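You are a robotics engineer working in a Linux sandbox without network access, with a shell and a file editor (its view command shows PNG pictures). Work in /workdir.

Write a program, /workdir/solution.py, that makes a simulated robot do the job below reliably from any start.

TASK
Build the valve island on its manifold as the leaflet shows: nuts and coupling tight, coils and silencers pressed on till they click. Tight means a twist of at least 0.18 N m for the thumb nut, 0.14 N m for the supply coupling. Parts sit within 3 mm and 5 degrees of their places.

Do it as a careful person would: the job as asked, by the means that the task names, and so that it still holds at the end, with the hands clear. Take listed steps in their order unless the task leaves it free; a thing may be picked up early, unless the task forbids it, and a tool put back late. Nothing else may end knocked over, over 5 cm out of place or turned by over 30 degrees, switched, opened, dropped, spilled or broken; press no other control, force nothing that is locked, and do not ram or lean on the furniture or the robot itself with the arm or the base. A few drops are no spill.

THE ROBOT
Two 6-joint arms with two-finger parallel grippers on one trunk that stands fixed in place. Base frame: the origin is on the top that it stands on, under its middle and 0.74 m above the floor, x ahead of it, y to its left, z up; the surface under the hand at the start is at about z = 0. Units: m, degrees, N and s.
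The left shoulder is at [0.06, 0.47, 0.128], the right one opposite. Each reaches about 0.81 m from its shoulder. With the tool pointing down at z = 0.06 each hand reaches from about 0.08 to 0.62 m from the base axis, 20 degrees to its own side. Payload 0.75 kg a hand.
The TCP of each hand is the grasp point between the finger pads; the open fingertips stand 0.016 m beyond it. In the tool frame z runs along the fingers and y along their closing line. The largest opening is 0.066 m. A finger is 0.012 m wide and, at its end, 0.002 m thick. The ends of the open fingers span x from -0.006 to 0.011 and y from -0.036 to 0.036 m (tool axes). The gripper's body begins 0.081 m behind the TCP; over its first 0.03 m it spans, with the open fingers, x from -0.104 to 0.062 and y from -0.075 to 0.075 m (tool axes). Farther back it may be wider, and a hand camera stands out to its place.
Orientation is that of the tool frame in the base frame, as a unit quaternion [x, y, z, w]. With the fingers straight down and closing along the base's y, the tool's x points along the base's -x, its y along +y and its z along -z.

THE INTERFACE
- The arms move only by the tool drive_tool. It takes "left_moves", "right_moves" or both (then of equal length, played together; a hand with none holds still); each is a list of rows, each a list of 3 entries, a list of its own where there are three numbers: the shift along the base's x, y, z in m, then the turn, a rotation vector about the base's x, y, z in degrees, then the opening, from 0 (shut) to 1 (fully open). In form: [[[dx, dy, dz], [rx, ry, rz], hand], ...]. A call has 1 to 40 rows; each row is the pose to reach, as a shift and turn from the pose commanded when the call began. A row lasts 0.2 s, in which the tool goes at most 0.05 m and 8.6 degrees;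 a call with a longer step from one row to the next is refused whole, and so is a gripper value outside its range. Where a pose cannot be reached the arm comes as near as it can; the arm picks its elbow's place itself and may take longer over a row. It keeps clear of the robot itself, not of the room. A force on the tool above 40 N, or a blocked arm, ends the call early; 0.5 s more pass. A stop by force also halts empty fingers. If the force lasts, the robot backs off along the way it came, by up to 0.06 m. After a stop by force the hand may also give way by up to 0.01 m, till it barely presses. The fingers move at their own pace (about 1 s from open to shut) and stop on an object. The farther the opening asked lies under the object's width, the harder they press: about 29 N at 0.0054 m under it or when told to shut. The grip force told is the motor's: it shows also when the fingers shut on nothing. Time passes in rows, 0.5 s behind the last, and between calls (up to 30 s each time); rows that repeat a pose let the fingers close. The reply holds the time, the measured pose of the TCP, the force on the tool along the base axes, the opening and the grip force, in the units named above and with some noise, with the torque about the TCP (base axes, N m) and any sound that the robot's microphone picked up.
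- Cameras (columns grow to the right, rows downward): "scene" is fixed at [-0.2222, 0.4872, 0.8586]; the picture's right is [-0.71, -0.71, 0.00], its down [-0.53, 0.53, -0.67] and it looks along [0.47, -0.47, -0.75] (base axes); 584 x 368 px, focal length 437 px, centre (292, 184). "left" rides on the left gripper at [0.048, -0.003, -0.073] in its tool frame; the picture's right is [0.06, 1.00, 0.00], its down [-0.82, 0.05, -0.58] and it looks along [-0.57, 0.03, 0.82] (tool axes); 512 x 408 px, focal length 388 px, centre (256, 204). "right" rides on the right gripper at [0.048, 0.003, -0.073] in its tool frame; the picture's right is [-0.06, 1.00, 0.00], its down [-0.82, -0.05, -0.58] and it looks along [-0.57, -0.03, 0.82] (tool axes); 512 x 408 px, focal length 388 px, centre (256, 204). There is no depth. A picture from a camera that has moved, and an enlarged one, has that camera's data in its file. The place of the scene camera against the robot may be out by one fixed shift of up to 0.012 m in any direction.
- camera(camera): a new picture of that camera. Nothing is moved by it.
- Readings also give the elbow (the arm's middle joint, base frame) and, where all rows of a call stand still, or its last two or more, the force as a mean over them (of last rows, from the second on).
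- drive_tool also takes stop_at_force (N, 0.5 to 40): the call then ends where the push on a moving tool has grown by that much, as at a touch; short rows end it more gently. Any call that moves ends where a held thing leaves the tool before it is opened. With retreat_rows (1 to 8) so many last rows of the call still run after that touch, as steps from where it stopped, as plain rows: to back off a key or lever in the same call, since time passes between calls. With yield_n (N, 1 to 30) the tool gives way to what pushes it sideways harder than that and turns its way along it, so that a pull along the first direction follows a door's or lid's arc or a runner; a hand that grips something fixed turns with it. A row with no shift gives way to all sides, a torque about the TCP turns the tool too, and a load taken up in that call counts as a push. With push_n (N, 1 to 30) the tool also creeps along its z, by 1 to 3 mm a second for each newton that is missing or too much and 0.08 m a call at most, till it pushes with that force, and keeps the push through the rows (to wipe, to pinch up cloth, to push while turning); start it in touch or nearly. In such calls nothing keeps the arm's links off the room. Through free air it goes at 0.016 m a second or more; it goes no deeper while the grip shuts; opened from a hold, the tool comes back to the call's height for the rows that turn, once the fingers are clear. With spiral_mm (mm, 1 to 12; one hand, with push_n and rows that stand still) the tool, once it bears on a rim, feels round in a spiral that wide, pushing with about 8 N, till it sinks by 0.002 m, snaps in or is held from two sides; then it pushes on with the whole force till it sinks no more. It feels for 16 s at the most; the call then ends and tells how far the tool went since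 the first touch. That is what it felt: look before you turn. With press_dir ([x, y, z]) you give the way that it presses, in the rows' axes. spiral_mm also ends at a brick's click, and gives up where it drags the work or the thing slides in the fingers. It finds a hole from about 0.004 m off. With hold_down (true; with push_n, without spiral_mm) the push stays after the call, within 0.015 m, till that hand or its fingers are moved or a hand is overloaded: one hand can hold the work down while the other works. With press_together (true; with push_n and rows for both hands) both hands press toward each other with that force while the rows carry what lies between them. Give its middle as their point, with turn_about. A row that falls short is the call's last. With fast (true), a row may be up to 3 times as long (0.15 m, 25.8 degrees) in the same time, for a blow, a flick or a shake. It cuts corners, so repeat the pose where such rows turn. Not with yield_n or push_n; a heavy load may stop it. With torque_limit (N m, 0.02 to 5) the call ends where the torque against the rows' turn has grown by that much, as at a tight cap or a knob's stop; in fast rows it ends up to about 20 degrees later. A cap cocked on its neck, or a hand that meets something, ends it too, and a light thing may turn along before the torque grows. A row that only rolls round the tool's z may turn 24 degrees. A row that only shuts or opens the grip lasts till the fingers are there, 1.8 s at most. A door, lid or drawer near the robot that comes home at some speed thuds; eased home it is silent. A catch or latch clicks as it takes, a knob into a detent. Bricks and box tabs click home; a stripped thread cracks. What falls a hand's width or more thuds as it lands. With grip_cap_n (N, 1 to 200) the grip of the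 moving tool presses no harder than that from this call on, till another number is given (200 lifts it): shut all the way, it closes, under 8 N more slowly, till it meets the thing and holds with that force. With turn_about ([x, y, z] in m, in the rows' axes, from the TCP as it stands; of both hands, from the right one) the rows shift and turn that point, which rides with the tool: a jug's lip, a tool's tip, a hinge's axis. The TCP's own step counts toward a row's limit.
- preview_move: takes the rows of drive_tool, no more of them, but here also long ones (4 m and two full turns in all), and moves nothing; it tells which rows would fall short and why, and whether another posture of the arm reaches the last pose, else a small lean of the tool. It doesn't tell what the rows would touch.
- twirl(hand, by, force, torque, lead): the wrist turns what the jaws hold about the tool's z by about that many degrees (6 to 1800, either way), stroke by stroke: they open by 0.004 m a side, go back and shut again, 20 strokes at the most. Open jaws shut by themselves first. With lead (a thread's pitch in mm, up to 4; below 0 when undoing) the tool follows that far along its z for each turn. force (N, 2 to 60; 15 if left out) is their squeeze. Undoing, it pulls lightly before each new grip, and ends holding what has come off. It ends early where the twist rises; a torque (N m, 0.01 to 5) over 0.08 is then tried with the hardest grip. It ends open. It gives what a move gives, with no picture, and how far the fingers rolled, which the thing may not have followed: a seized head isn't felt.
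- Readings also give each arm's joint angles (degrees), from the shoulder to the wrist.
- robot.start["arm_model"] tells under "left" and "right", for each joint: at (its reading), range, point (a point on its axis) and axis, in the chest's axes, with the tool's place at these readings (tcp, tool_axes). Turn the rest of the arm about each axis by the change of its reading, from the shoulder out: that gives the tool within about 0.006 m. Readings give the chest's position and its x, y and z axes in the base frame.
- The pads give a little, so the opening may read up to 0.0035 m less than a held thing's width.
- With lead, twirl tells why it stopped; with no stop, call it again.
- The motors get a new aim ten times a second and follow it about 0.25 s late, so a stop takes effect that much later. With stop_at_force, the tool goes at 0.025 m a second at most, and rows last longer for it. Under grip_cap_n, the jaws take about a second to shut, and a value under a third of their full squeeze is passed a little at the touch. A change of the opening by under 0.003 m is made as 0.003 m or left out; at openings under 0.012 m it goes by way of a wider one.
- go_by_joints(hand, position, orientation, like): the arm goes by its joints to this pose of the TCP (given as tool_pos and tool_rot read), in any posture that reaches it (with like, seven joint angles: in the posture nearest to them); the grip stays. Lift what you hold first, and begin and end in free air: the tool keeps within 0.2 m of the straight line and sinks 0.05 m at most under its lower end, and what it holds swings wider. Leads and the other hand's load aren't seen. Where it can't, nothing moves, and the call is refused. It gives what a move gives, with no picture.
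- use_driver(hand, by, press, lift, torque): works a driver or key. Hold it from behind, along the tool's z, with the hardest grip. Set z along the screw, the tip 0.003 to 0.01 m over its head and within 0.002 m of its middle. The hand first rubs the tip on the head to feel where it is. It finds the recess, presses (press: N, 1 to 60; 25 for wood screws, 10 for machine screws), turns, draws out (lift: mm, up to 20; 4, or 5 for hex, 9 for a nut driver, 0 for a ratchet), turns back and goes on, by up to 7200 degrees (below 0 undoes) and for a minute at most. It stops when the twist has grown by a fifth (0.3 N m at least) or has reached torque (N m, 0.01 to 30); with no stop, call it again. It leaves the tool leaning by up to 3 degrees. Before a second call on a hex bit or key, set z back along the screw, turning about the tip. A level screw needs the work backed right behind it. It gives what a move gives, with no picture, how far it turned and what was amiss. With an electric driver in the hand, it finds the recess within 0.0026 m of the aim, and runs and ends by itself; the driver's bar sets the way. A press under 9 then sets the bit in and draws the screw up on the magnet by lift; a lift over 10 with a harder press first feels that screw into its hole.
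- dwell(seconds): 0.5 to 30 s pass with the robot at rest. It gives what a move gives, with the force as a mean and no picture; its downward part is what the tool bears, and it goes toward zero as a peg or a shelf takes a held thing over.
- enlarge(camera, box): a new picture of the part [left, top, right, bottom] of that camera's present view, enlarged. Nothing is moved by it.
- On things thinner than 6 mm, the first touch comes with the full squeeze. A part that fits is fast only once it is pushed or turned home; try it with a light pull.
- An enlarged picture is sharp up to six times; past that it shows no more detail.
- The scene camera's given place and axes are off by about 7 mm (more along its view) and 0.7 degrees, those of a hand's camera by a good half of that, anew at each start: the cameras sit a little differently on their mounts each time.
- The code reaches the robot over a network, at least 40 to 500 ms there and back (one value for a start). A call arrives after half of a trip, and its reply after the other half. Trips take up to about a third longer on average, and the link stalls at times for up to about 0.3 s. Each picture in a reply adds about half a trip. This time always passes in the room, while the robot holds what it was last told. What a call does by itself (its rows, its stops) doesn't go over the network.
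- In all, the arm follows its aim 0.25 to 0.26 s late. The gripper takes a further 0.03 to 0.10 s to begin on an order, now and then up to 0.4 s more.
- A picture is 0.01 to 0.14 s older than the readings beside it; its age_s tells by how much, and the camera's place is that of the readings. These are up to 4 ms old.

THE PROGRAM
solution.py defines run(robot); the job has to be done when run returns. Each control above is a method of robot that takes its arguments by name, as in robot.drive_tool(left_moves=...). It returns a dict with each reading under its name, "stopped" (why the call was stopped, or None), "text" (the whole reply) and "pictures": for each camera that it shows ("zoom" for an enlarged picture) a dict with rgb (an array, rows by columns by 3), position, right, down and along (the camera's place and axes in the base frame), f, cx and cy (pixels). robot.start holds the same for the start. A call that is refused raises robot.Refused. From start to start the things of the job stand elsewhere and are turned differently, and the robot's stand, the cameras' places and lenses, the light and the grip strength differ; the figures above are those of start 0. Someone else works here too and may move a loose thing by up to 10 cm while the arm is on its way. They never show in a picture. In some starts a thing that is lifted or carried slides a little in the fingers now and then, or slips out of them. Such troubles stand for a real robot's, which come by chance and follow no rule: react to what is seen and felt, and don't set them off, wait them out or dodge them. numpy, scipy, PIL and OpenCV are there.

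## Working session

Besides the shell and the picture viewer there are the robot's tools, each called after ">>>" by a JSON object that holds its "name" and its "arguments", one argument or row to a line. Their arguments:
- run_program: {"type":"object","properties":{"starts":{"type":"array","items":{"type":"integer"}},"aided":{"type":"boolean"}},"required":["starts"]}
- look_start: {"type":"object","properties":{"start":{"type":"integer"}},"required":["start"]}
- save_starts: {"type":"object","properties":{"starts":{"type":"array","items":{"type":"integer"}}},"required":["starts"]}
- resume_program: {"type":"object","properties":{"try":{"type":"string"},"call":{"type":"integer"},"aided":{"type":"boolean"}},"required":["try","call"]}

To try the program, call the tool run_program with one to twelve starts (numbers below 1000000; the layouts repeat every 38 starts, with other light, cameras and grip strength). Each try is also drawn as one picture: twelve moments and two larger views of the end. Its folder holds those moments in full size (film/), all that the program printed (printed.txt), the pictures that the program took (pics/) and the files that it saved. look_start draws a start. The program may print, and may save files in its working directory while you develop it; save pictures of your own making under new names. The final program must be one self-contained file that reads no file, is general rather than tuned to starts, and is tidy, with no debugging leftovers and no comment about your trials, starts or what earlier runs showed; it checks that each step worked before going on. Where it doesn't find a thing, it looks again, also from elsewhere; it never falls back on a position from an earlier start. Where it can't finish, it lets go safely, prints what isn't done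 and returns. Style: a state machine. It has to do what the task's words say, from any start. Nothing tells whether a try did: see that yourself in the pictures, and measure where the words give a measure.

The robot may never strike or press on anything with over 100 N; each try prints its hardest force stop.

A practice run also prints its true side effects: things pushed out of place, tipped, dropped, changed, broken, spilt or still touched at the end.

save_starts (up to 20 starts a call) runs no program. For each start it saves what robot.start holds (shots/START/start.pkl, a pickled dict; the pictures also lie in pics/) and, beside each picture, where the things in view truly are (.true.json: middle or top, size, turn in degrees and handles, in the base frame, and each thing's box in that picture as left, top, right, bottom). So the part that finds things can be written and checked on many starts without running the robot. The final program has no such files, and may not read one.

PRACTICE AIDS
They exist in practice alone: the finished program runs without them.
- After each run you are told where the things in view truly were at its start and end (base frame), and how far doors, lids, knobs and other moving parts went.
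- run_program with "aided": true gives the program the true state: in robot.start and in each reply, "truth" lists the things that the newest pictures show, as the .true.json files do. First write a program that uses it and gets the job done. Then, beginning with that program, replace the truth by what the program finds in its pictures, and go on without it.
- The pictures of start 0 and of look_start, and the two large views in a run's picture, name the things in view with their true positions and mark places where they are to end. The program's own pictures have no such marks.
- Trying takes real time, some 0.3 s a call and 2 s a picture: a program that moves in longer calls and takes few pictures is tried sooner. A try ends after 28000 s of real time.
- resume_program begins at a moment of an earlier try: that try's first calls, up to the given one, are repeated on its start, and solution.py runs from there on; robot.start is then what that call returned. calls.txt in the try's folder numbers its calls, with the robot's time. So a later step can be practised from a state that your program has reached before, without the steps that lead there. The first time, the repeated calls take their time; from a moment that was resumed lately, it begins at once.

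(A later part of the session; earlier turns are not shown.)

```bash
cd /workdir && cat src/g_calib.py src/h_map.py src/i_parts.py src/j_plan.py
```

```text
# ---------------------------------------------------------------------------------------------
# Calibration: the joints' offsets, the cameras' mounts and the manifold's place, from sightings
# of the fingers and of the manifold, which stands level on the table.
# ---------------------------------------------------------------------------------------------

OFFSET_SPREAD = np.array([1.5, 1.0, 1.0, 3.5, 2.5, 2.5])
MOUNT_SPREAD = np.array([4, 4, 4, 0.4, 0.4, 0.4])


def whitener(information, floor):
    """Scales a twist's error to unit spread, given that no fit is better than `floor`."""
    covariance = np.linalg.inv(information + 1e-6 * np.eye(6)) + np.diag(np.square(floor))
    return np.linalg.cholesky(np.linalg.inv(covariance)).T


def place_on_table(x, y, angle):
    return shift(x, y) @ spin(Z, angle)


class Calibration:
    def __init__(self, arms):
        self.arms = arms
        self.manifold = None
        self.finger_sightings = {}
        self.sightings = []

    def sight_fingers(self, arm, views):
        """The fingers are what stays dark in all views; their outline tells the camera's mount."""
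        lightest = np.max([cv2.GaussianBlur(view.rgb * view.gain, (0, 0), 0.8) for view in views], axis=0)
        picture = dict(rgb=np.minimum(lightest, 130), f=views[0].f, cx=views[0].centre[0] + 0.5, cy=views[0].centre[1] + 0.5)
        view = View(picture, DOWN @ arm.given_mount)
        shape, prior = fingers(round(arm.width)), belief([5, 5, 5, 0.4, 0.4, 0.4])
        starts = [search(shape, shift(z=z) @ DOWN, view, [], 12, 0.6)[0] for z in (-8, -4, 0, 4, 8)]
        best = max((fit(shape, DOWN, [view], prior, (), (3, 2, 1, 0.5), T) for T in starts), key=lambda f: f.amount)
        arm.mount = inv(best.T) @ view.camera
        self.finger_sightings[arm] = (inv(arm.mount), whitener(best.information + prior, [0.5, 0.2, 0.5, 0.3, 0.3, 0.3]))
        return best.quality

    def sight_manifold(self, view, found):
        self.sightings.append((view.arm, view.q, inv(view.camera) @ found.T,
                               whitener(found.information, [0.6, 0.6, 0.6, 0.3, 0.2, 0.15])))

    def errors(self, values):
        manifold = inv(place_on_table(*values[:3]))
        errors = []
        for arm, own in zip(self.arms, values[3:].reshape(-1, 12)):
            mount = arm.given_mount @ from_twist(own[6:])
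            seen, scale = self.finger_sightings[arm]
            errors += [own[:6] / OFFSET_SPREAD, own[6:] / MOUNT_SPREAD, scale @ twist_of(mount @ seen)]
            errors += [scale @ twist_of(manifold @ arm.chain.forward(q + own[:6]) @ mount @ seen)
                       for by, q, seen, scale in self.sightings if by is arm]
        return np.concatenate(errors)

    def solve(self):
        values = np.concatenate([[*self.manifold[:2, 3], heading(self.manifold)]] +
                                [np.r_[arm.offset, twist_of(inv(arm.given_mount) @ arm.mount)] for arm in self.arms])
        values = least_squares(self.errors, values, loss="soft_l1", f_scale=2.0, x_scale="jac", max_nfev=25).x
        self.manifold = place_on_table(*values[:3])
        for arm, own in zip(self.arms, values[3:].reshape(-1, 12)):
            arm.offset, arm.mount, arm.drift = own[:6], arm.given_mount @ from_twist(own[6:]), np.eye(4)


def refresh(views):
    """Gives earlier views the cameras' poses as they are known now."""
    for view in views:
        view.camera = view.arm.tool_at(view.q) @ view.arm.mount


def as_seen(view, T, place, turn):
    """The information on a known thing's pose, when the camera is out by about so much."""
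    A = adjoint(inv(view.camera) @ T)
    return A.T @ belief([place] * 3 + [turn] * 3) @ A


def seek_manifold(view, guesses, blockers, span):
    """The best fit of the manifold within `span` of any of the guesses."""
    tries = [search(MANIFOLD, T, view, blockers, span, max(span / 18, 0.5)) + (T,) for T in guesses]
    fits = []
    for start, _, T in sorted(tries, key=lambda item: -item[1])[:3]:
        start = search(MANIFOLD, start, view, blockers, span / 5, max(span / 40, 0.3))[0]
        reaches = [r for r in (8, 5, 3, 2, 1.2, 0.7) if r <= max(span / 4, 2)]
        fits.append(fit(MANIFOLD, T, [view], as_seen(view, T, 2 + span / 4, 0.5 + span / 16), blockers, reaches, start))
    return max(fits, key=lambda f: f.amount)


# ---------------------------------------------------------------------------------------------
# The table from above: where the manifold and the leaflet stand, and where else something lies.
# ---------------------------------------------------------------------------------------------

TABLE = (-40, 680, -660, 660)


def cover(view, shape, T, grow=0):
    """The pixels of a view that a shape covers."""
    mask = np.zeros(view.rgb.shape[:2], np.uint8)
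    for hull in shape.hulls:
        c = apply(inv(view.camera) @ T, hull[4])
        front, back = c[c[:, 2] > 10], c[c[:, 2] <= 10]
        if len(front):
            cuts = [a + (back - a) * ((a[2] - 10) / (a[2] - back[:, 2:])) for a in front]
            c = np.vstack([front] + cuts)
            outline = cv2.convexHull((view.centre + view.f * c[:, :2] / c[:, 2:]).astype(np.float32))
            cv2.fillConvexPoly(mask, np.round(outline).astype(np.int32), 1)
    return cv2.dilate(mask, cv2.getStructuringElement(cv2.MORPH_ELLIPSE, (2 * grow + 1,) * 2)) > 0


def own_fingers(view, margin=1.5):
    return fingers(round(view.width)), view.camera @ inv(view.arm.mount), margin


def covered(view, things, grow):
    return np.any([cover(view, shape, T, grow) for shape, T, *_ in things + [own_fingers(view)]], axis=0)


def robot_stands(arms):
    return [(MAST, np.eye(4))] + [(ARM_STAND, shift(*arm.chain.shoulder[:2])) for arm in arms]


def grid(cell):
    xs, ys = np.arange(TABLE[0], TABLE[1], cell), np.arange(TABLE[2], TABLE[3], cell)
    return np.stack(np.meshgrid(xs, ys, indexing="ij"), -1).astype(float)


def from_above(view, z, cell, hidden, image=None):
    """The view's colours (or another image of it) on the level z, NaN where it shows none."""
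    image = view.blurred(cell / 3) if image is None else image
    cells = grid(cell)
    pixels, depth = view.project(np.dstack([cells, np.full(cells.shape[:2], z)]))
    seen = view.inside(pixels) & (depth > 30)
    column, row = np.moveaxis(np.clip(np.round(pixels), 0, view.size - 1).astype(int), -1, 0)
    return np.where((seen & ~hidden[row, column])[..., None], image[row, column], np.nan)


def middling(maps):
    return np.ma.median(np.ma.masked_invalid(maps), axis=0).filled(np.nan)


def best_places(layers, angles, cell):
    """Poses on the table, best first, at which the kernels fit their maps: (map, kernel) pairs,
    each kernel a function of x and y in the thing's frame."""
    cells, found = grid(cell), []
    span = np.arange(-260, 260 + cell, cell)
    around = np.stack(np.meshgrid(span, span, 0, indexing="ij"), -1)[:, :, 0]
    for angle in angles:
        x, y, _ = np.moveaxis(apply(spin(Z, -angle), around), -1, 0)
        score = sum(cv2.filter2D(np.nan_to_num(image).astype(np.float32), -1, kernel(x, y).astype(np.float32),
                                 borderType=cv2.BORDER_CONSTANT) for image, kernel in layers)
        at = np.unravel_index(np.argmax(score), score.shape)
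        found.append((score[at], place_on_table(*cells[at], angle)))
    return [T for _, T in sorted(found, key=lambda item: -item[0])]


def within(x, y, box, grow=0):
    return (x > box[0] - grow) & (x < box[1] + grow) & (y > box[2] - grow) & (y < box[3] + grow)


def evenly(mask):
    return mask / mask.sum()


def guess_manifold(views, stands):
    """A light block within a black rim, within the grey table."""
    low, high = (np.array([from_above(view, z, 4, covered(view, stands, 4)).mean(2) for view in views]) for z in (10, DECK))
    dark = np.clip((70 - np.fmin.reduce(low)) / 25, -1, 1)
    light = np.clip((np.fmax.reduce(high) - 120) / 40, -1, 1)
    layers = [(dark, lambda x, y: evenly(within(x, y, PLATE) & ~within(x, y, BLOCK))
               - 0.7 * evenly(within(x, y, PLATE, 24) & ~within(x, y, PLATE, 8))),
              (light, lambda x, y: 0.5 * evenly(within(x, y, BLOCK)))]
    return best_places(layers, np.arange(0, 180, 2.5), 4)[0]


def guess_leaflet(views, things):
    """Paper, lighter and warmer than the table, that begins at a straight foot."""
    maps = [from_above(view, 0, 4, covered(view, things, 4)) for view in views]
    colour = middling(maps)
    colour = colour / np.nanmedian(colour, axis=(0, 1))
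    paper = np.clip(2 * (colour[..., 0] - 1.15) + 6 * (colour[..., 0] - colour[..., 2] - 0.08), -1, 1)
    face = (-210, 210, 0, 40)
    layers = [(paper, lambda x, y: evenly(within(x, y, face)) - 0.7 * evenly(within(x, y, (-210, 210, -30, 0)))
               - 0.3 * evenly(within(x, y, (-240, 240, -30, 30)) & (np.abs(x) > 210)))]
    return best_places(layers, np.arange(-150, -30, 1.5), 4)[0]


# ---------------------------------------------------------------------------------------------
# Recognising the loose parts by their colours and their edges.
# ---------------------------------------------------------------------------------------------

class Colours:
    """How each pixel of a view differs from the bare table, and how well it suits each look."""

    def __init__(self, view, hidden):
        rgb = view.blurred(0.7) + 4
        small = cv2.resize(rgb, None, fx=0.25, fy=0.25, interpolation=cv2.INTER_AREA)
        free = cv2.resize(hidden.astype(np.float32), small.shape[1::-1], interpolation=cv2.INTER_AREA) == 0
        free &= (np.ptp(small, axis=2) < 0.3 * small.mean(2)) & (small.mean(2) > 45)
        table = usual = np.median(small[free], axis=0) if free.any() else np.full(3, 120.0)
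        sigma = 0.25 * 30 * view.f / view.camera[2, 3]
        for tolerance in (0.5, 0.25, 0.18):
            weight = (free & (np.abs(np.log(small / table)).max(2) < tolerance)).astype(np.float32)
            table = ((cv2.GaussianBlur(small * weight[..., None], (0, 0), sigma) + 0.01 * usual)
                     / (cv2.GaussianBlur(weight, (0, 0), sigma) + 0.01)[..., None])
        r, g, b = np.moveaxis(rgb / cv2.resize(table, rgb.shape[1::-1]), -1, 0)
        level, warmth = (r + g + b) / 3, (r - b) / (r + b + 0.3)
        hue = (g - b) / np.maximum(r - b, 0.05)
        warm, cool = ramp(warmth, 0.08, 0.22), ramp(warmth, -0.12, -0.25)
        grey = 1 - warm - cool
        dark, light = grey * ramp(level, 0.72, 0.45), grey * ramp(level, 1.12, 1.4)
        plain = grey - dark - light
        suits = {
            "black": dark - 0.25 * plain - 0.5 * light - warm - cool,
            "white": light + 0.05 * plain - 0.1 * dark - warm - cool,
            "metal": 0.6 * light + 0.3 * dark - 0.05 * plain - warm - cool,
            "brass": warm * (2 * ramp(hue, 0.4, 0.65) - 0.7) - 0.7 * plain - 0.3 * dark - cool,
            "amber": warm * (2 * ramp(hue, 0.15, 0.35) * ramp(hue, 0.9, 0.72) - 0.7) - 0.7 * plain - 0.3 * (dark + light) - cool,
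            "red": warm * (2.3 * ramp(hue, 0.35, 0.15) - 0.8) - 0.7 * plain - 0.3 * (dark + light) - cool,
            "blue": 1.3 * cool - 0.6 * plain - warm,
            "bore": dark,
        }
        self.suits = np.dstack([suits[look] for look in LOOKS]).astype(np.float32) * ~hidden[..., None]
        self.odd = np.dstack([1 - plain, cool]).astype(np.float32)
        self.view, self.hidden = view, hidden

    def share_seen(self, place, radius=24):
        """How much of the table round a place the view shows."""
        pixels, depth = self.view.project(np.c_[place + np.vstack([circle(radius, 12), circle(radius / 3, 6)]), np.full(18, 10)])
        column, row = np.clip(pixels, 0, self.view.size - 1).astype(int).T
        return (self.view.inside(pixels) & (depth > 30) & ~self.hidden[row, column]).mean()

    def score(self, shape, T, shifts):
        """For each shift of its image (pixels): the area (mm2) on which the shape's colours show."""
        eye = apply(inv(T), self.view.camera[:3, 3])
        facing = np.einsum("ij,ij->i", unit(eye - shape.spots[:, :3]), shape.spots[:, 3:6])
        spots, facing = shape.spots[facing > 0.15], facing[facing > 0.15]
        shown = ~shape.hides(eye, spots[:, :3] + 0.05 * spots[:, 3:6], -0.02)
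        spots, facing = spots[shown], facing[shown]
        pixels = self.view.project(apply(T, spots[:, :3]))[0][:, None] + shifts
        column, row = np.moveaxis(np.clip(np.round(pixels), 0, self.view.size - 1).astype(int), -1, 0)
        suits = self.suits[row, column, spots[:, 7:].astype(int)] * self.view.inside(pixels)
        return (facing * spots[:, 6]) @ suits


def odd_places(colours):
    """Places on the table where something is to be seen, the clearest first."""
    odd = middling([from_above(c.view, 10, 3, c.hidden, c.odd)[..., 0] for c in colours])
    odd = cv2.GaussianBlur(np.nan_to_num(odd).astype(np.float32), (0, 0), 2.6)
    odd -= median_filter(odd, size=(1, 61))
    peaks = (odd == maximum_filter(odd, size=13)) & (odd > 0.12)
    return grid(3)[peaks][np.argsort(-odd[peaks])]


def guess_bar(colours):
    blue = middling([from_above(c.view, BAR_HEIGHT, 4, c.hidden, c.odd) @ [0.3, 1] for c in colours])
    box = (-110, 110, -8, 8)
    kernel = lambda x, y: evenly(within(x, y, box)) - evenly(within(x, y, box, 24) & ~within(x, y, box, 6))
    return best_places([(blue, kernel)], np.arange(0, 180, 2.5), 4)[0]


def evidence(shape, T, colours, blockers, span, step):
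    """Slides the shape across a view: its best pose, and how much speaks for it there."""
    view = colours.view
    c = Contour(shape, T, view, blockers, most=120)
    if len(c.index) < 10:
        return T, 0.0
    scale = np.median(c.scale)
    offsets = np.arange(-span, span + step / 2, step) * scale
    shifts = np.array(np.meshgrid(offsets, offsets)).reshape(2, -1).T
    response = c.response(c.pixels[:, None] + shifts, max(1.0, round(1.2 * step * scale) / 2))
    edges = (c.weight * np.where(c.look[:, 3] > 0, 1, 0.6)) @ (response - 0.3) * 5 / scale
    scores = edges + colours.score(shape, T, shifts) / 25
    middle = apply(T, shape.middle)
    place = view.on_level(view.project(middle)[0] + shifts[np.argmax(scores)], middle[2])
    return pose(place - middle) @ T, scores.max()


def on_table(T, spread=10.0, lift=1.0):
    """The information on the pose of a part that rests on the table."""
    A = np.kron(np.eye(2), T[:3, :3])
    return A.T @ belief([spread, spread, lift, 0.7, 0.7, 15]) @ A


def recognise(place, colours, blockers, kinds, fallen=(), span=18):
    """What may lie near this place: (evidence, kind, pose) for each kind, the likeliest first.
    The kinds in `fallen` may lie in any way."""
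    found = []
    for kind in kinds:
        step = 4 if kind is BAR else 20
        tries = [shift(*place) @ spin(Z, angle) @ rest for rest in (kind.rests if kind in fallen else kind.usual)
                 for angle in range(0, kind.period if abs(rest[2, 2]) > 0.99 else 360, step)]
        tries = [[evidence(kind.shape, T, c, blockers(c.view), span, 3) for c in colours] for T in tries]
        results = []
        for starts in sorted(tries, key=lambda row: -sum(score for _, score in row))[:6 if kind in fallen else 3]:
            poses = [fit(kind.shape, T, [c.view], on_table(T), blockers(c.view), (4, 2.5, 1.5)).T for (T, _), c in zip(starts, colours)]
            scores = [evidence(kind.shape, T, c, blockers(c.view), 0, 1)[1] for T, c in zip(poses, colours)]
            results.append((np.mean(scores), kind, poses[np.argmax(scores)]))
        found.append(max(results, key=lambda item: item[0]))
    return sorted(found, key=lambda item: -item[0])


# ---------------------------------------------------------------------------------------------
# Planning: what an arm can reach without touching anything, and by which way.
# ---------------------------------------------------------------------------------------------

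TRAVEL_HEIGHT = 130.0
SPARE_REACH = 14.0


class Relief:
    """The height of whatever stands on each square millimetre of the table."""

    CORNER = np.array([-200, -800])

    def __init__(self, things):
        self.height = np.full((1100, 1600), -100, np.float32)
        self.grown = {}
        for shape, T, *_ in things:
            for normals, offsets, _, _, corners in shape.hulls:
                corners, n = apply(T, corners)[:, :2] - self.CORNER, normals @ T[:3, :3].T
                low, high = (np.clip(v, 0, self.height.shape).astype(int) for v in (corners.min(0), corners.max(0) + 2))
                x, y = (np.arange(a, b) + c for a, b, c in zip(low, high, self.CORNER))
                room = offsets + n @ T[:3, 3] - x[:, None, None] * n[:, 0] - y[:, None] * n[:, 1]
                level = room / np.where(np.abs(n[:, 2]) < 1e-6, 1e-6, n[:, 2])
                top, bottom = level[..., n[:, 2] > -1e-6].min(-1), level[..., n[:, 2] <= -1e-6].max(-1)
                patch = self.height[low[0]:high[0], low[1]:high[1]]
                np.maximum(patch, np.where(top >= bottom, top, -100), out=patch)

    def touches(self, points, margin):
        """For arrays of points (..., point, 3): whether any comes within the margin of a thing."""
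        if margin not in self.grown:
            form = cv2.MORPH_ELLIPSE if margin < 10 else cv2.MORPH_RECT
            self.grown[margin] = cv2.dilate(self.height, cv2.getStructuringElement(form, (2 * margin + 1,) * 2)) + margin
        cell = np.clip(np.round(points[..., :2] - self.CORNER), 0, np.subtract(self.height.shape, 1)).astype(int)
        return (points[..., 2] < self.grown[margin][cell[..., 0], cell[..., 1]]).any(-1)


def strain(arm, tools):
    """How hard these poses of the tool are on the arm: 0 if easy, infinite if out of its reach."""
    q = arm.joints_for(tools)
    room = np.minimum(q - arm.chain.range[:, 0], arm.chain.range[:, 1] - q).min(-1)
    spare = arm.chain.spare_reach(tools)
    return np.where((room > 5) & (spare > SPARE_REACH), 2 * ramp(spare, 70, SPARE_REACH) ** 2 + ramp(room, 22, 5), np.inf)


def forearm_points(arm, tools):
    elbow, wrist = arm.chain.links(arm.chain.inverse(tools))[:2]
    return elbow[..., None, :] + (wrist - elbow)[..., None, :] * np.linspace(0, 1, 12)[:, None]


def crowding(arm, tools, opening, relief, margins=(1, 3, 5)):
    """How near the hand comes to things at these poses: 0 if clear, infinite if it touches."""
    tips, wrist = apply(tools, fingers(round(opening)).probes), apply(tools, WRIST.probes)
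    lowest = wrist[..., 2].min(-1)
    touches = (relief.touches(tips, margins[0]) | relief.touches(wrist, 7) | (tips[..., 2].min(-1) < 1) | (lowest < 9)
               | relief.touches(forearm_points(arm, tools), 45))
    tight = sum(0.7 * relief.touches(tips, margin) for margin in margins[1:]) + 1.0 * relief.touches(wrist, 16) + ramp(lowest, 20, 9)
    return np.where(touches, np.inf, tight)


def lean_of(tools):
    """How far tools lean from pointing straight down."""
    return np.degrees(np.arccos(np.clip(-tools[..., 2, 2], -1, 1)))


def grip_costs(arm, kind, poses, relief, play, care=1):
    """For each pose of a part and each grip: the cost of being there, the fingers open by `play`."""
    tools = poses[:, None] @ kind.grips
    lean, skew = lean_of(tools), np.abs(tools[..., 2, 1])
    cost = np.where((lean < 55) & (skew < 0.3), lean / 30 + ramp(lean, 50, 55) + 4 * skew + kind.grip_costs, np.inf)
    open_ = np.isfinite(cost)
    cost[open_] += care * np.maximum(strain(arm, tools[open_]), strain(arm, shift(z=20) @ tools[open_]))
    for width in np.unique(kind.widths):
        open_ = np.argwhere(np.isfinite(cost) & (kind.widths == width))
        for first in range(0, len(open_), 500):
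            some = tuple(open_[first:first + 500].T)
            cost[some] += crowding(arm, tools[some], min(width + play, OPEN), relief)
    return cost


def vantages(arm, point, distance, relief, near, slants=(35, 22, 48), azimuths=range(0, 360, 15), seen_from=()):
    """Poses of the tool, the best first, from which its camera looks at a point; `near` is a
    posture to keep close to, `seen_from` are earlier views to differ from."""
    cameras = np.array([pose(point) @ spin(Z, azimuth) @ spin(X, 180 + slant) @ shift(z=-distance) @ spin(Z, roll)
                        for slant in slants for azimuth in azimuths for roll in (0, -30, 30, -60, 60)])
    tools = cameras @ inv(arm.mount)
    cost = strain(arm, tools) + np.abs(arm.joints_for(tools) - near) @ [1, 1, 1, 1, 1, 0.5] / 100
    cost += np.abs(lean_of(cameras) - slants[0]) / 20 + np.where(tools[:, 2, 3] < 78, np.inf, 0)
    for view in seen_from:
        cost += 4 * ramp(cameras[:, :3, 2] @ view.camera[:3, 2], 0.75, 0.95)
    open_ = np.isfinite(cost)
    cost[open_] += crowding(arm, tools[open_], OPEN, relief, (9, 16))
    ends = point + np.c_[circle(14, 6), np.zeros(6)]
    for end in ends:
        line = end + (cameras[:, None, :3, 3] - end) * np.linspace(0.15, 1, 50)[:, None]
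        cost += 0.5 * relief.touches(line, 1)
    order = np.argsort(cost)
    return tools[order[np.isfinite(cost[order])]]


def drawn_in(arm, T, radius=np.inf):
    """The pose, moved level toward the shoulder till it is within easy reach and this radius."""
    T = T.copy()
    for _ in range(40):
        out = (T[:3, 3] - arm.chain.tool * T[:3, 2] - arm.chain.shoulder) * [1, 1, 0]
        if arm.chain.spare_reach(T) > SPARE_REACH + 6 and norm(out) < radius:
            break
        T[:3, 3] -= 8 * unit(out)
    return T


def route(arm, goal, relief, load=np.zeros((0, 3))):
    """A path of joint angles to a pose that clears everything, or None. `load`: the points of what
    the hand holds, in the tool's frame."""
    points = np.vstack([fingers(round(max(arm.width, arm.opening))).probes, load])

    def raised(T, height, radius=np.inf):
        return drawn_in(arm, shift(z=max(0, height - apply(T, np.vstack([points, WRIST.probes]))[:, 2].min())) @ T, radius)

    def clear(q0, q1, margins):
        tools = arm.tool_at(arm.path(q0, q1, 8, 2))
        return not np.any(relief.touches(apply(tools, points), margins[0]) | relief.touches(apply(tools, WRIST.probes), margins[1])
                          | relief.touches(forearm_points(arm, tools), 45) | np.isinf(strain(arm, tools[3:-3])).any())

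    def ways():
        first, last = arm.q, arm.joints_for(goal)
        if norm(goal[:3, 3] - arm.tool[:3, 3]) < 120:
            yield [first, first, last, last]
        for height, radius in ((TRAVEL_HEIGHT, np.inf), (TRAVEL_HEIGHT, 420), (TRAVEL_HEIGHT, 320), (300, 420)):
            stops = [raised(T, height, r) for T, r in ((arm.tool, np.inf), (arm.tool, radius), (goal, radius), (goal, np.inf))]
            up, inward, outward, down = np.clip(arm.joints_for(np.array(stops)), *(arm.chain.range + [9, -9]).T)
            for turning in ([], [np.r_[inward[:3], outward[3:]]], [np.r_[outward[:3], inward[3:]]]):
                yield [first, up, inward, *turning, outward, down, last]

    for margins in ((16, 16), (5, 7), (1, 3)):
        for way in ways():
            legs = [(k, a, b) for k, (a, b) in enumerate(zip(way, way[1:])) if not np.abs(b - a).max() < 0.01]
            # The first leg leads straight up and away, and the last one straight down.
            if not np.isnan(way).any() and all(k == 0 or clear(a, b, (1, 3) if k == len(way) - 2 else margins) for k, a, b in legs):
                return np.vstack([arm.q] + [arm.path(a, b)[1:] for _, a, b in legs] + [way[-1]] * (not legs))
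    return None
```

```bash
cd /workdir && cat src/k_scene.py src/l_look.py src/m_moves.py
```

```text
# ---------------------------------------------------------------------------------------------
# What is known of the table: the seats on the manifold in the leaflet's order, and the parts.
# ---------------------------------------------------------------------------------------------

class Seat:
    """A part's place on the manifold; what it slides onto stands `entry` above that place."""

    def __init__(self, name, kind, place, height, entry):
        self.name, self.kind, self.entry = name, kind, entry
        self.local = shift(*place, DECK + height)
        self.filled = False
        self.attempts = 0

    def poses(self, manifold):
        return np.array([manifold @ self.local @ spin(Z, angle) for angle in range(0, 360, 15 if self.kind.round else self.kind.period)])


def leaflet_steps():
    order = [SILVER, RED, BLANK, SILVER]
    seats = [Seat(f"{kind.name} on station {k + 1}", kind, STATIONS[k], 0, 8) for k, kind in enumerate(order)]
    seats.append(Seat("clamp bar", BAR, (0, STUDS[0][1]), STEP, STUD_TOP - STEP))
    seats += [Seat(f"thumb nut {k + 1}", NUT, place, STEP + BAR_HEIGHT, STUD_TOP - STEP - BAR_HEIGHT) for k, place in enumerate(STUDS)]
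    seats += [Seat(f"coil on station {k + 1}", COIL, (STATIONS[k][0], STEM_Y), HEAD, STEM_TOP - HEAD)
              for k, kind in enumerate(order) if kind is not BLANK]
    seats += [Seat(f"silencer {k + 1}", SILENCER, place, 0, 10) for k, place in enumerate(EXHAUSTS)]
    return seats + [Seat("supply coupling", COUPLING, SUPPLY, 0, 9.3)]


class Part:
    """A loose part, with the evidence that it is of this kind and lies so."""

    def __init__(self, evidence, kind, T):
        self.evidence, self.kind, self.T = evidence, kind, T
        self.confirmed = False

    @property
    def place(self):
        return apply(self.T, self.kind.shape.middle)[:2]

    @property
    def fallen(self):
        return all(rest[2, :3] @ self.T[2, :3] < 0.99 for rest in self.kind.usual)

    @property
    def perched(self):
        return apply(self.T, self.kind.shape.corners)[:, 2].min() > 8


class Scene:
    def __init__(self, arms):
        self.arms = arms
        self.calibration = Calibration(arms)
        self.leaflet = None
        self.seats = leaflet_steps()
        self.loose = []
        self.guesses = []

    @property
    def manifold(self):
        return self.calibration.manifold

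    def fitted(self, but=None):
        return [(seat.kind.shape, self.manifold @ seat.local) for seat in self.seats if seat.filled and seat is not but]

    def island(self, but=None):
        """The manifold with what is fitted on it, as one shape."""
        return joined([(MANIFOLD, np.eye(4))] + [(seat.kind.shape, seat.local) for seat in self.seats if seat.filled and seat is not but])

    def fixtures(self, but=None):
        return robot_stands(self.arms) + [(MANIFOLD, self.manifold), (LEAFLET, self.leaflet)] + self.fitted(but)

    def things(self, but=None):
        return self.fixtures(but) + [(part.kind.shape, part.T) for part in self.loose + self.guesses if part is not but]

    def relief(self, but=None):
        return Relief(self.things(but))

    def blockers(self, view):
        return [own_fingers(view)] + [(shape, T, 1.5) for shape, T in [(MANIFOLD, self.manifold)] + self.fitted()]

    def colours(self, view):
        return Colours(view, covered(view, self.fixtures(), 4))

    def missing(self, kind):
        needed = sum(seat.kind is kind and not seat.filled for seat in self.seats)
        return needed - sum(part.kind is kind for part in self.loose)


def settled(kind, T):
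    """The pose, laid flat on the table in the nearest way that the part can lie."""
    rest = max(kind.rests, key=lambda rest: rest[2, :3] @ T[2, :3])
    turn = T[:3, :3] @ rest[:3, :3].T
    angle = np.degrees(np.arctan2(turn[1, 0] - turn[0, 1], turn[0, 0] + turn[1, 1]))
    return place_on_table(*apply(T, kind.shape.middle)[:2], angle) @ rest


# ---------------------------------------------------------------------------------------------
# Looking round: the survey of the table, and close looks.
# ---------------------------------------------------------------------------------------------

# The camera's distance from the shoulder, its bearing toward the middle, the tool's angle from upright.
SURVEY = [(260, -10, 147), (400, 0, 140), (250, 25, 147), (400, 25, 135), (400, 48, 128), (420, 65, 140), (400, 80, 147), (250, 70, 147)]


def overlook(arm, radius, bearing, tilt, height=420):
    T = spin(Z, arm.chain.hand * bearing) @ spin(Y, tilt) @ spin(Z, arm.chain.hand * 168)
    camera = arm.chain.shoulder * [1, 1, 0] + apply(spin(Z, arm.chain.hand * bearing), [radius, 0, height])
    return pose(camera - T[:3, :3] @ arm.mount[:3, 3], T[:3, :3])


class Eyes:
    def __init__(self, scene):
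        self.scene = scene
        self.busy = None

    def travel(self, arm, goals, relief=None, load=np.zeros((0, 3))):
        """Takes the arm to the first of the goals to which there is a clear way."""
        if self.busy not in (None, arm):
            self.park()
        self.busy = arm
        relief = relief or self.scene.relief()
        for goal in goals[:12]:
            path = route(arm, goal, relief, load)
            if path is not None:
                stop = arm.follow(path)
                if stop:
                    raise Trouble(f"the {arm.name} arm was stopped: {stop}")
                return
        raise Trouble(f"no clear way for the {arm.name} arm")

    def park(self):
        if self.busy:
            self.busy.drift = np.eye(4)
            self.travel(self.busy, [overlook(self.busy, *SURVEY[0])])
            self.busy = None

    def look_at(self, arm, point, distance, near=None, **options):
        relief = self.scene.relief()
        arm.drift, arm.opening = np.eye(4), OPEN
        self.travel(arm, vantages(arm, point, distance, relief, arm.q if near is None else near, **options), relief)
        return arm.look()

    def raise_arms(self):
        for arm in self.scene.arms:
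            arm.go(drawn_in(arm, shift(z=45) @ arm.tool, 380))
        for arm in self.scene.arms:
            arm.go(overlook(arm, *SURVEY[0]))

    def survey(self, variant=0):
        """Views of the whole table; each variant takes them from other places."""
        self.park()
        views = []
        for arm in self.scene.arms:
            arm.drift, arm.opening = np.eye(4), OPEN
            for radius, bearing, tilt in SURVEY:
                arm.go(overlook(arm, radius, bearing - 9 * (variant % 3), tilt + 4 * (variant % 2)))
                views.append(arm.look())
            arm.go(overlook(arm, *SURVEY[0]))
        return views

    def find_manifold(self, views):
        calibration, arms = self.scene.calibration, self.scene.arms
        for arm in arms:
            calibration.sight_fingers(arm, [view for view in views if view.arm is arm])
        refresh(views)

        def shown(view, T):
            return Contour(MANIFOLD, T, view, [own_fingers(view)]).weight.sum()

        middle = shift((PLATE[0] + PLATE[1]) / 2)
        guess = guess_manifold(views, robot_stands(arms))
        best = [view for arm in arms for view in sorted((v for v in views if v.arm is arm), key=lambda v: -shown(v, guess))[:2]]
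        ways = [[seek_manifold(view, [guess @ middle @ spin(Z, end + angle) @ inv(middle) for angle in range(-12, 13, 3)],
                               [own_fingers(view)], 70) for view in best] for end in (0, 180)]
        fits = max(ways, key=lambda fits: sum(f.amount for f in fits))
        for view, found in zip(best, fits):
            if found.quality > 0.6:
                calibration.sight_manifold(view, found)
        T = max(fits, key=lambda f: f.amount).T
        calibration.manifold = place_on_table(*T[:2, 3], heading(T))
        calibration.solve()
        refresh(views)
        calibration.sightings = []
        for view in views:
            if shown(view, calibration.manifold) > 50:
                self.sight_manifold(view, 16)
        calibration.solve()
        refresh(views)

    def sight_manifold(self, view, span):
        found = seek_manifold(view, [self.scene.manifold], [own_fingers(view)], span)
        if found.quality > 0.6:
            self.scene.calibration.sight_manifold(view, found)

    def find_leaflet(self, views):
        guess = guess_leaflet(views, robot_stands(self.scene.arms) + [(MANIFOLD, self.scene.manifold)])
        T = fit(LEAFLET, guess, views, belief([10, 10, 1, 0.1, 0.1, 3]), (), (12, 8, 5)).T
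        self.scene.leaflet = place_on_table(*T[:2, 3], heading(T))

    def calibrate_close(self, views):
        for arm in self.scene.arms[::-1]:
            ends = apply(self.scene.manifold, [(x, 0, DECK) for x in (-98, 70)])
            point = min(ends, key=lambda end: norm(end - arm.chain.shoulder))
            for azimuth in (0, 90, 180, 270):
                try:
                    view = self.look_at(arm, point, 190, azimuths=range(azimuth - 30, azimuth + 31, 15))
                except Trouble:
                    continue
                self.sight_manifold(view, 10)
                self.scene.calibration.solve()
        refresh(views)

    def arm_for(self, place):
        return min(self.scene.arms, key=lambda arm: norm(arm.chain.shoulder[:2] - place) - 120 * (arm is self.busy))

    def guess_parts(self, views, fallen):
        """What may lie at the places where the views show something that is not yet known."""
        scene = self.scene
        colours = [scene.colours(view) for view in views]
        guesses = [Part(100, BAR, guess_bar(colours))] if scene.missing(BAR) > 0 else []
        for part in scene.loose + guesses:
            for c in colours:
                c.hidden |= cover(c.view, part.kind.shape, part.T, 7)
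        for place in odd_places(colours)[:24]:
            best = sorted(colours, key=lambda c: -c.share_seen(place) + norm(c.view.camera[:2, 3] - place) / 4000)[:2]
            best = [c for c in best if c.share_seen(place) > 0.5]
            if best and all(norm(part.place - place) > 20 for part in scene.loose + guesses):
                score, kind, T = recognise(place, best, scene.blockers, SMALL_KINDS, fallen)[0]
                guesses.append(Part(score, kind, settled(kind, T)))
                note('guess', place, kind.name, score)
        return guesses

    def identify(self, guess, fallen):
        """Looks closely at a guessed part, from up to three sides: the part that lies there, or None."""
        scene, views, scores, poses = self.scene, [], {}, {}
        kinds, distance = ([BAR], 270) if guess.kind is BAR else (SMALL_KINDS, 190)
        arm = self.arm_for(guess.place)
        while True:
            view = self.look_at(arm, np.r_[guess.place, 12], distance, seen_from=views)
            views.append(view)
            found = recognise(guess.place, [scene.colours(view)], scene.blockers, kinds, fallen)
            for score, kind, T in found:
                scores.setdefault(kind, []).append(score)
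                if score == max(scores[kind]):
                    poses[kind] = view, T
            ranks = sorted(kinds, key=lambda kind: -np.mean(scores[kind]))
            first, second = ([np.mean(scores[kind]) for kind in ranks] + [0])[:2]
            view, T = poses[ranks[0]]
            close = fit(ranks[0].shape, T, [view], on_table(T, lift=1.5), scene.blockers(view))
            note('identify', guess.place, [(k.name, round(s)) for s, k, _ in found[:3]], ranks[0].name, close.quality)
            keep('check', kind=ranks[0].name, T=close.T, camera=views[-1].camera, place=guess.place)
            if first > 40 and first > 1.7 * second and close.quality > 0.5 or len(views) == 3 and first > 22 and close.quality > 0.4:
                return Part(first, ranks[0], settled(ranks[0], close.T))
            if len(views) == 3 or first < 10 * len(views):
                return None

    def take_stock(self, views, wanted, fallen=()):
        """Identifies what the views show, the likeliest things first, till no wanted kind is missing."""
        scene = self.scene
        scene.guesses = self.guess_parts(views, fallen)

        def promise(guess):
            hand = (self.busy or scene.arms[0]).tool[:2, 3]
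            return min(guess.evidence, 45) * (1 if scene.missing(guess.kind) > 0 else 0.5) - norm(guess.place - hand) / 50

        while scene.guesses and any(scene.missing(kind) > 0 for kind in wanted):
            guess = max(scene.guesses, key=promise)
            try:
                part = self.identify(guess, fallen)
            except Trouble as trouble:
                note('cannot look', guess.place, trouble)
                part = None
            scene.guesses.remove(guess)
            if part and all(norm(other.place - part.place) > 12 for other in scene.loose):
                scene.loose.append(part)
        scene.guesses = []

    def look_round(self, place):
        """Two views of the table round a place."""
        views = []
        for _ in range(2):
            views.append(self.look_at(self.arm_for(place), np.r_[place, 0], 380, slants=(30, 20, 40), seen_from=views))
        return views

    def inspect(self, arm, seat, views):
        """Looks at a seat from a new side: the fit of its part on or just over it."""
        scene, shape = self.scene, seat.kind.shape
        goal = scene.manifold @ seat.local
        view = self.look_at(arm, apply(goal, shape.middle), 250 if seat.kind is BAR else 190, slants=(48, 38, 28), seen_from=views)
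        views.append(view)
        island, blockers = scene.island(but=seat), [own_fingers(view)]
        found = fit(island, scene.manifold, [view], as_seen(view, scene.manifold, 3, 1), blockers + [(shape, goal, 3)], (5, 3, 1.5, 0.7))
        view.camera = scene.manifold @ inv(found.T) @ view.camera
        starts = [goal @ shift(z=z) @ spin(Z, angle) for z in np.arange(0, seat.entry + 3, 3)
                  for angle in (range(0, 60, 15) if seat.kind is COUPLING else [0])]
        prior = belief([0.7, 0.7, 3, 2, 2, 10 if seat.kind.round else 2])
        fits = [fit(shape, T, [view], prior, blockers + [(island, scene.manifold, -0.3)], (2, 1, 0.6)) for T in starts]
        best = max(fits, key=lambda f: f.quality)
        note('inspect', seat.name, found.quality, best.quality, twist_of(inv(goal) @ best.T), [f.quality for f in fits[:6]])
        keep('check', kind=seat.kind.name, T=best.T, camera=view.camera)
        return best


# ---------------------------------------------------------------------------------------------
# Choosing the next move: straight to the seat, or by way of the table, to change arm or grip.
# ---------------------------------------------------------------------------------------------

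PICK_PLAY, SEAT_PLAY, TURN_PLAY = 14, 4, 6
RELAY_COST = 3.0


class Move:
    """Take `part` with this arm and grip to the pose `goal`, which is on the table if `relay`."""

    def __init__(self, cost, part, arm, grip, goal, relay):
        self.cost, self.part, self.arm, self.grip, self.goal, self.relay = cost, part, arm, grip, goal, relay


def free_spots(arms, relief, radius):
    """Roomy places on the table: some that both arms reach, and some for each arm alone."""
    room = cv2.distanceTransform((relief.height < 0).astype(np.uint8), cv2.DIST_L2, 3)
    cells = grid(10).reshape(-1, 2)
    room = room[tuple((cells - Relief.CORNER).astype(int).T)]
    reach = np.array([np.linalg.norm(cells - arm.chain.shoulder[:2], axis=1) for arm in arms])
    spots = []
    for count, merit in [(9, np.minimum(room, 60) - np.maximum(reach.max(0) - 520, 0) / 2)] + [
            (3, np.minimum(room, 130) - np.abs(own - 400) / 3 - np.abs(cells[:, 1]) / 8) for own in reach]:
        merit = np.where((room > radius + 8) & (cells[:, 0] > 40), merit, -np.inf)
        for _ in range(count):
            best = np.argmax(merit)
            if np.isfinite(merit[best]):
                spots.append(cells[best])
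                merit[np.linalg.norm(cells - cells[best], axis=1) < 30] = -np.inf
    return spots


class Moves:
    """The costs, by arm and grip, of bringing a part to its seat."""

    def __init__(self, scene, seat, part):
        self.arms, self.part, self.relief = scene.arms, part, scene.relief(but=part)
        self.goals = seat.poses(scene.manifold)
        self.at_seat = self.costs(self.goals, SEAT_PLAY, care=3)
        self.at_seat[..., lean_of(part.kind.grips) > part.kind.lean + 1] = np.inf
        self.finish = self.at_seat.min(1)

    def costs(self, poses, play, care=1):
        return np.array([grip_costs(arm, self.part.kind, poses, self.relief, play, care) for arm in self.arms])

    def relays(self):
        """Poses on the table, and the cost of going on to the seat from setting the part down there."""
        kind = self.part.kind
        rests = kind.rests if self.part.fallen else kind.usual
        stops = np.array([place_on_table(*spot, angle) @ rest for spot in free_spots(self.arms, self.relief, kind.shape.radius)
                          for angle in range(0, 360, 30) for rest in rests])
        at_stop, onward = self.costs(stops, PICK_PLAY), self.finish
        for _ in range(4):
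            via = at_stop + (at_stop + onward[:, None]).min((0, 2))[:, None] + RELAY_COST
            onward = np.minimum(self.finish, via.min(1))
        return stops, via

    def best(self):
        pick = self.costs(self.part.T[None], PICK_PLAY)[:, 0]
        ways = [(self.goals, self.at_seat, False)]
        if (pick + self.finish).min() > RELAY_COST:
            ways.append((*self.relays(), True))
        moves = []
        for poses, costs, relay in ways:
            total = pick[:, None] + costs
            a, goal, grip = np.unravel_index(np.argmin(total), total.shape)
            moves.append(Move(total.min(), self.part, self.arms[a], grip, poses[goal], relay))
        return min(moves, key=lambda move: move.cost)

    def place_to_put_down(self, arm, grip):
        stops, via = self.relays()
        costs = via[self.arms.index(arm), :, grip]
        if np.isinf(costs.min()):
            raise Trouble(f"no place to put the {self.part.kind.name} down")
        return stops[np.argmin(costs)]
```

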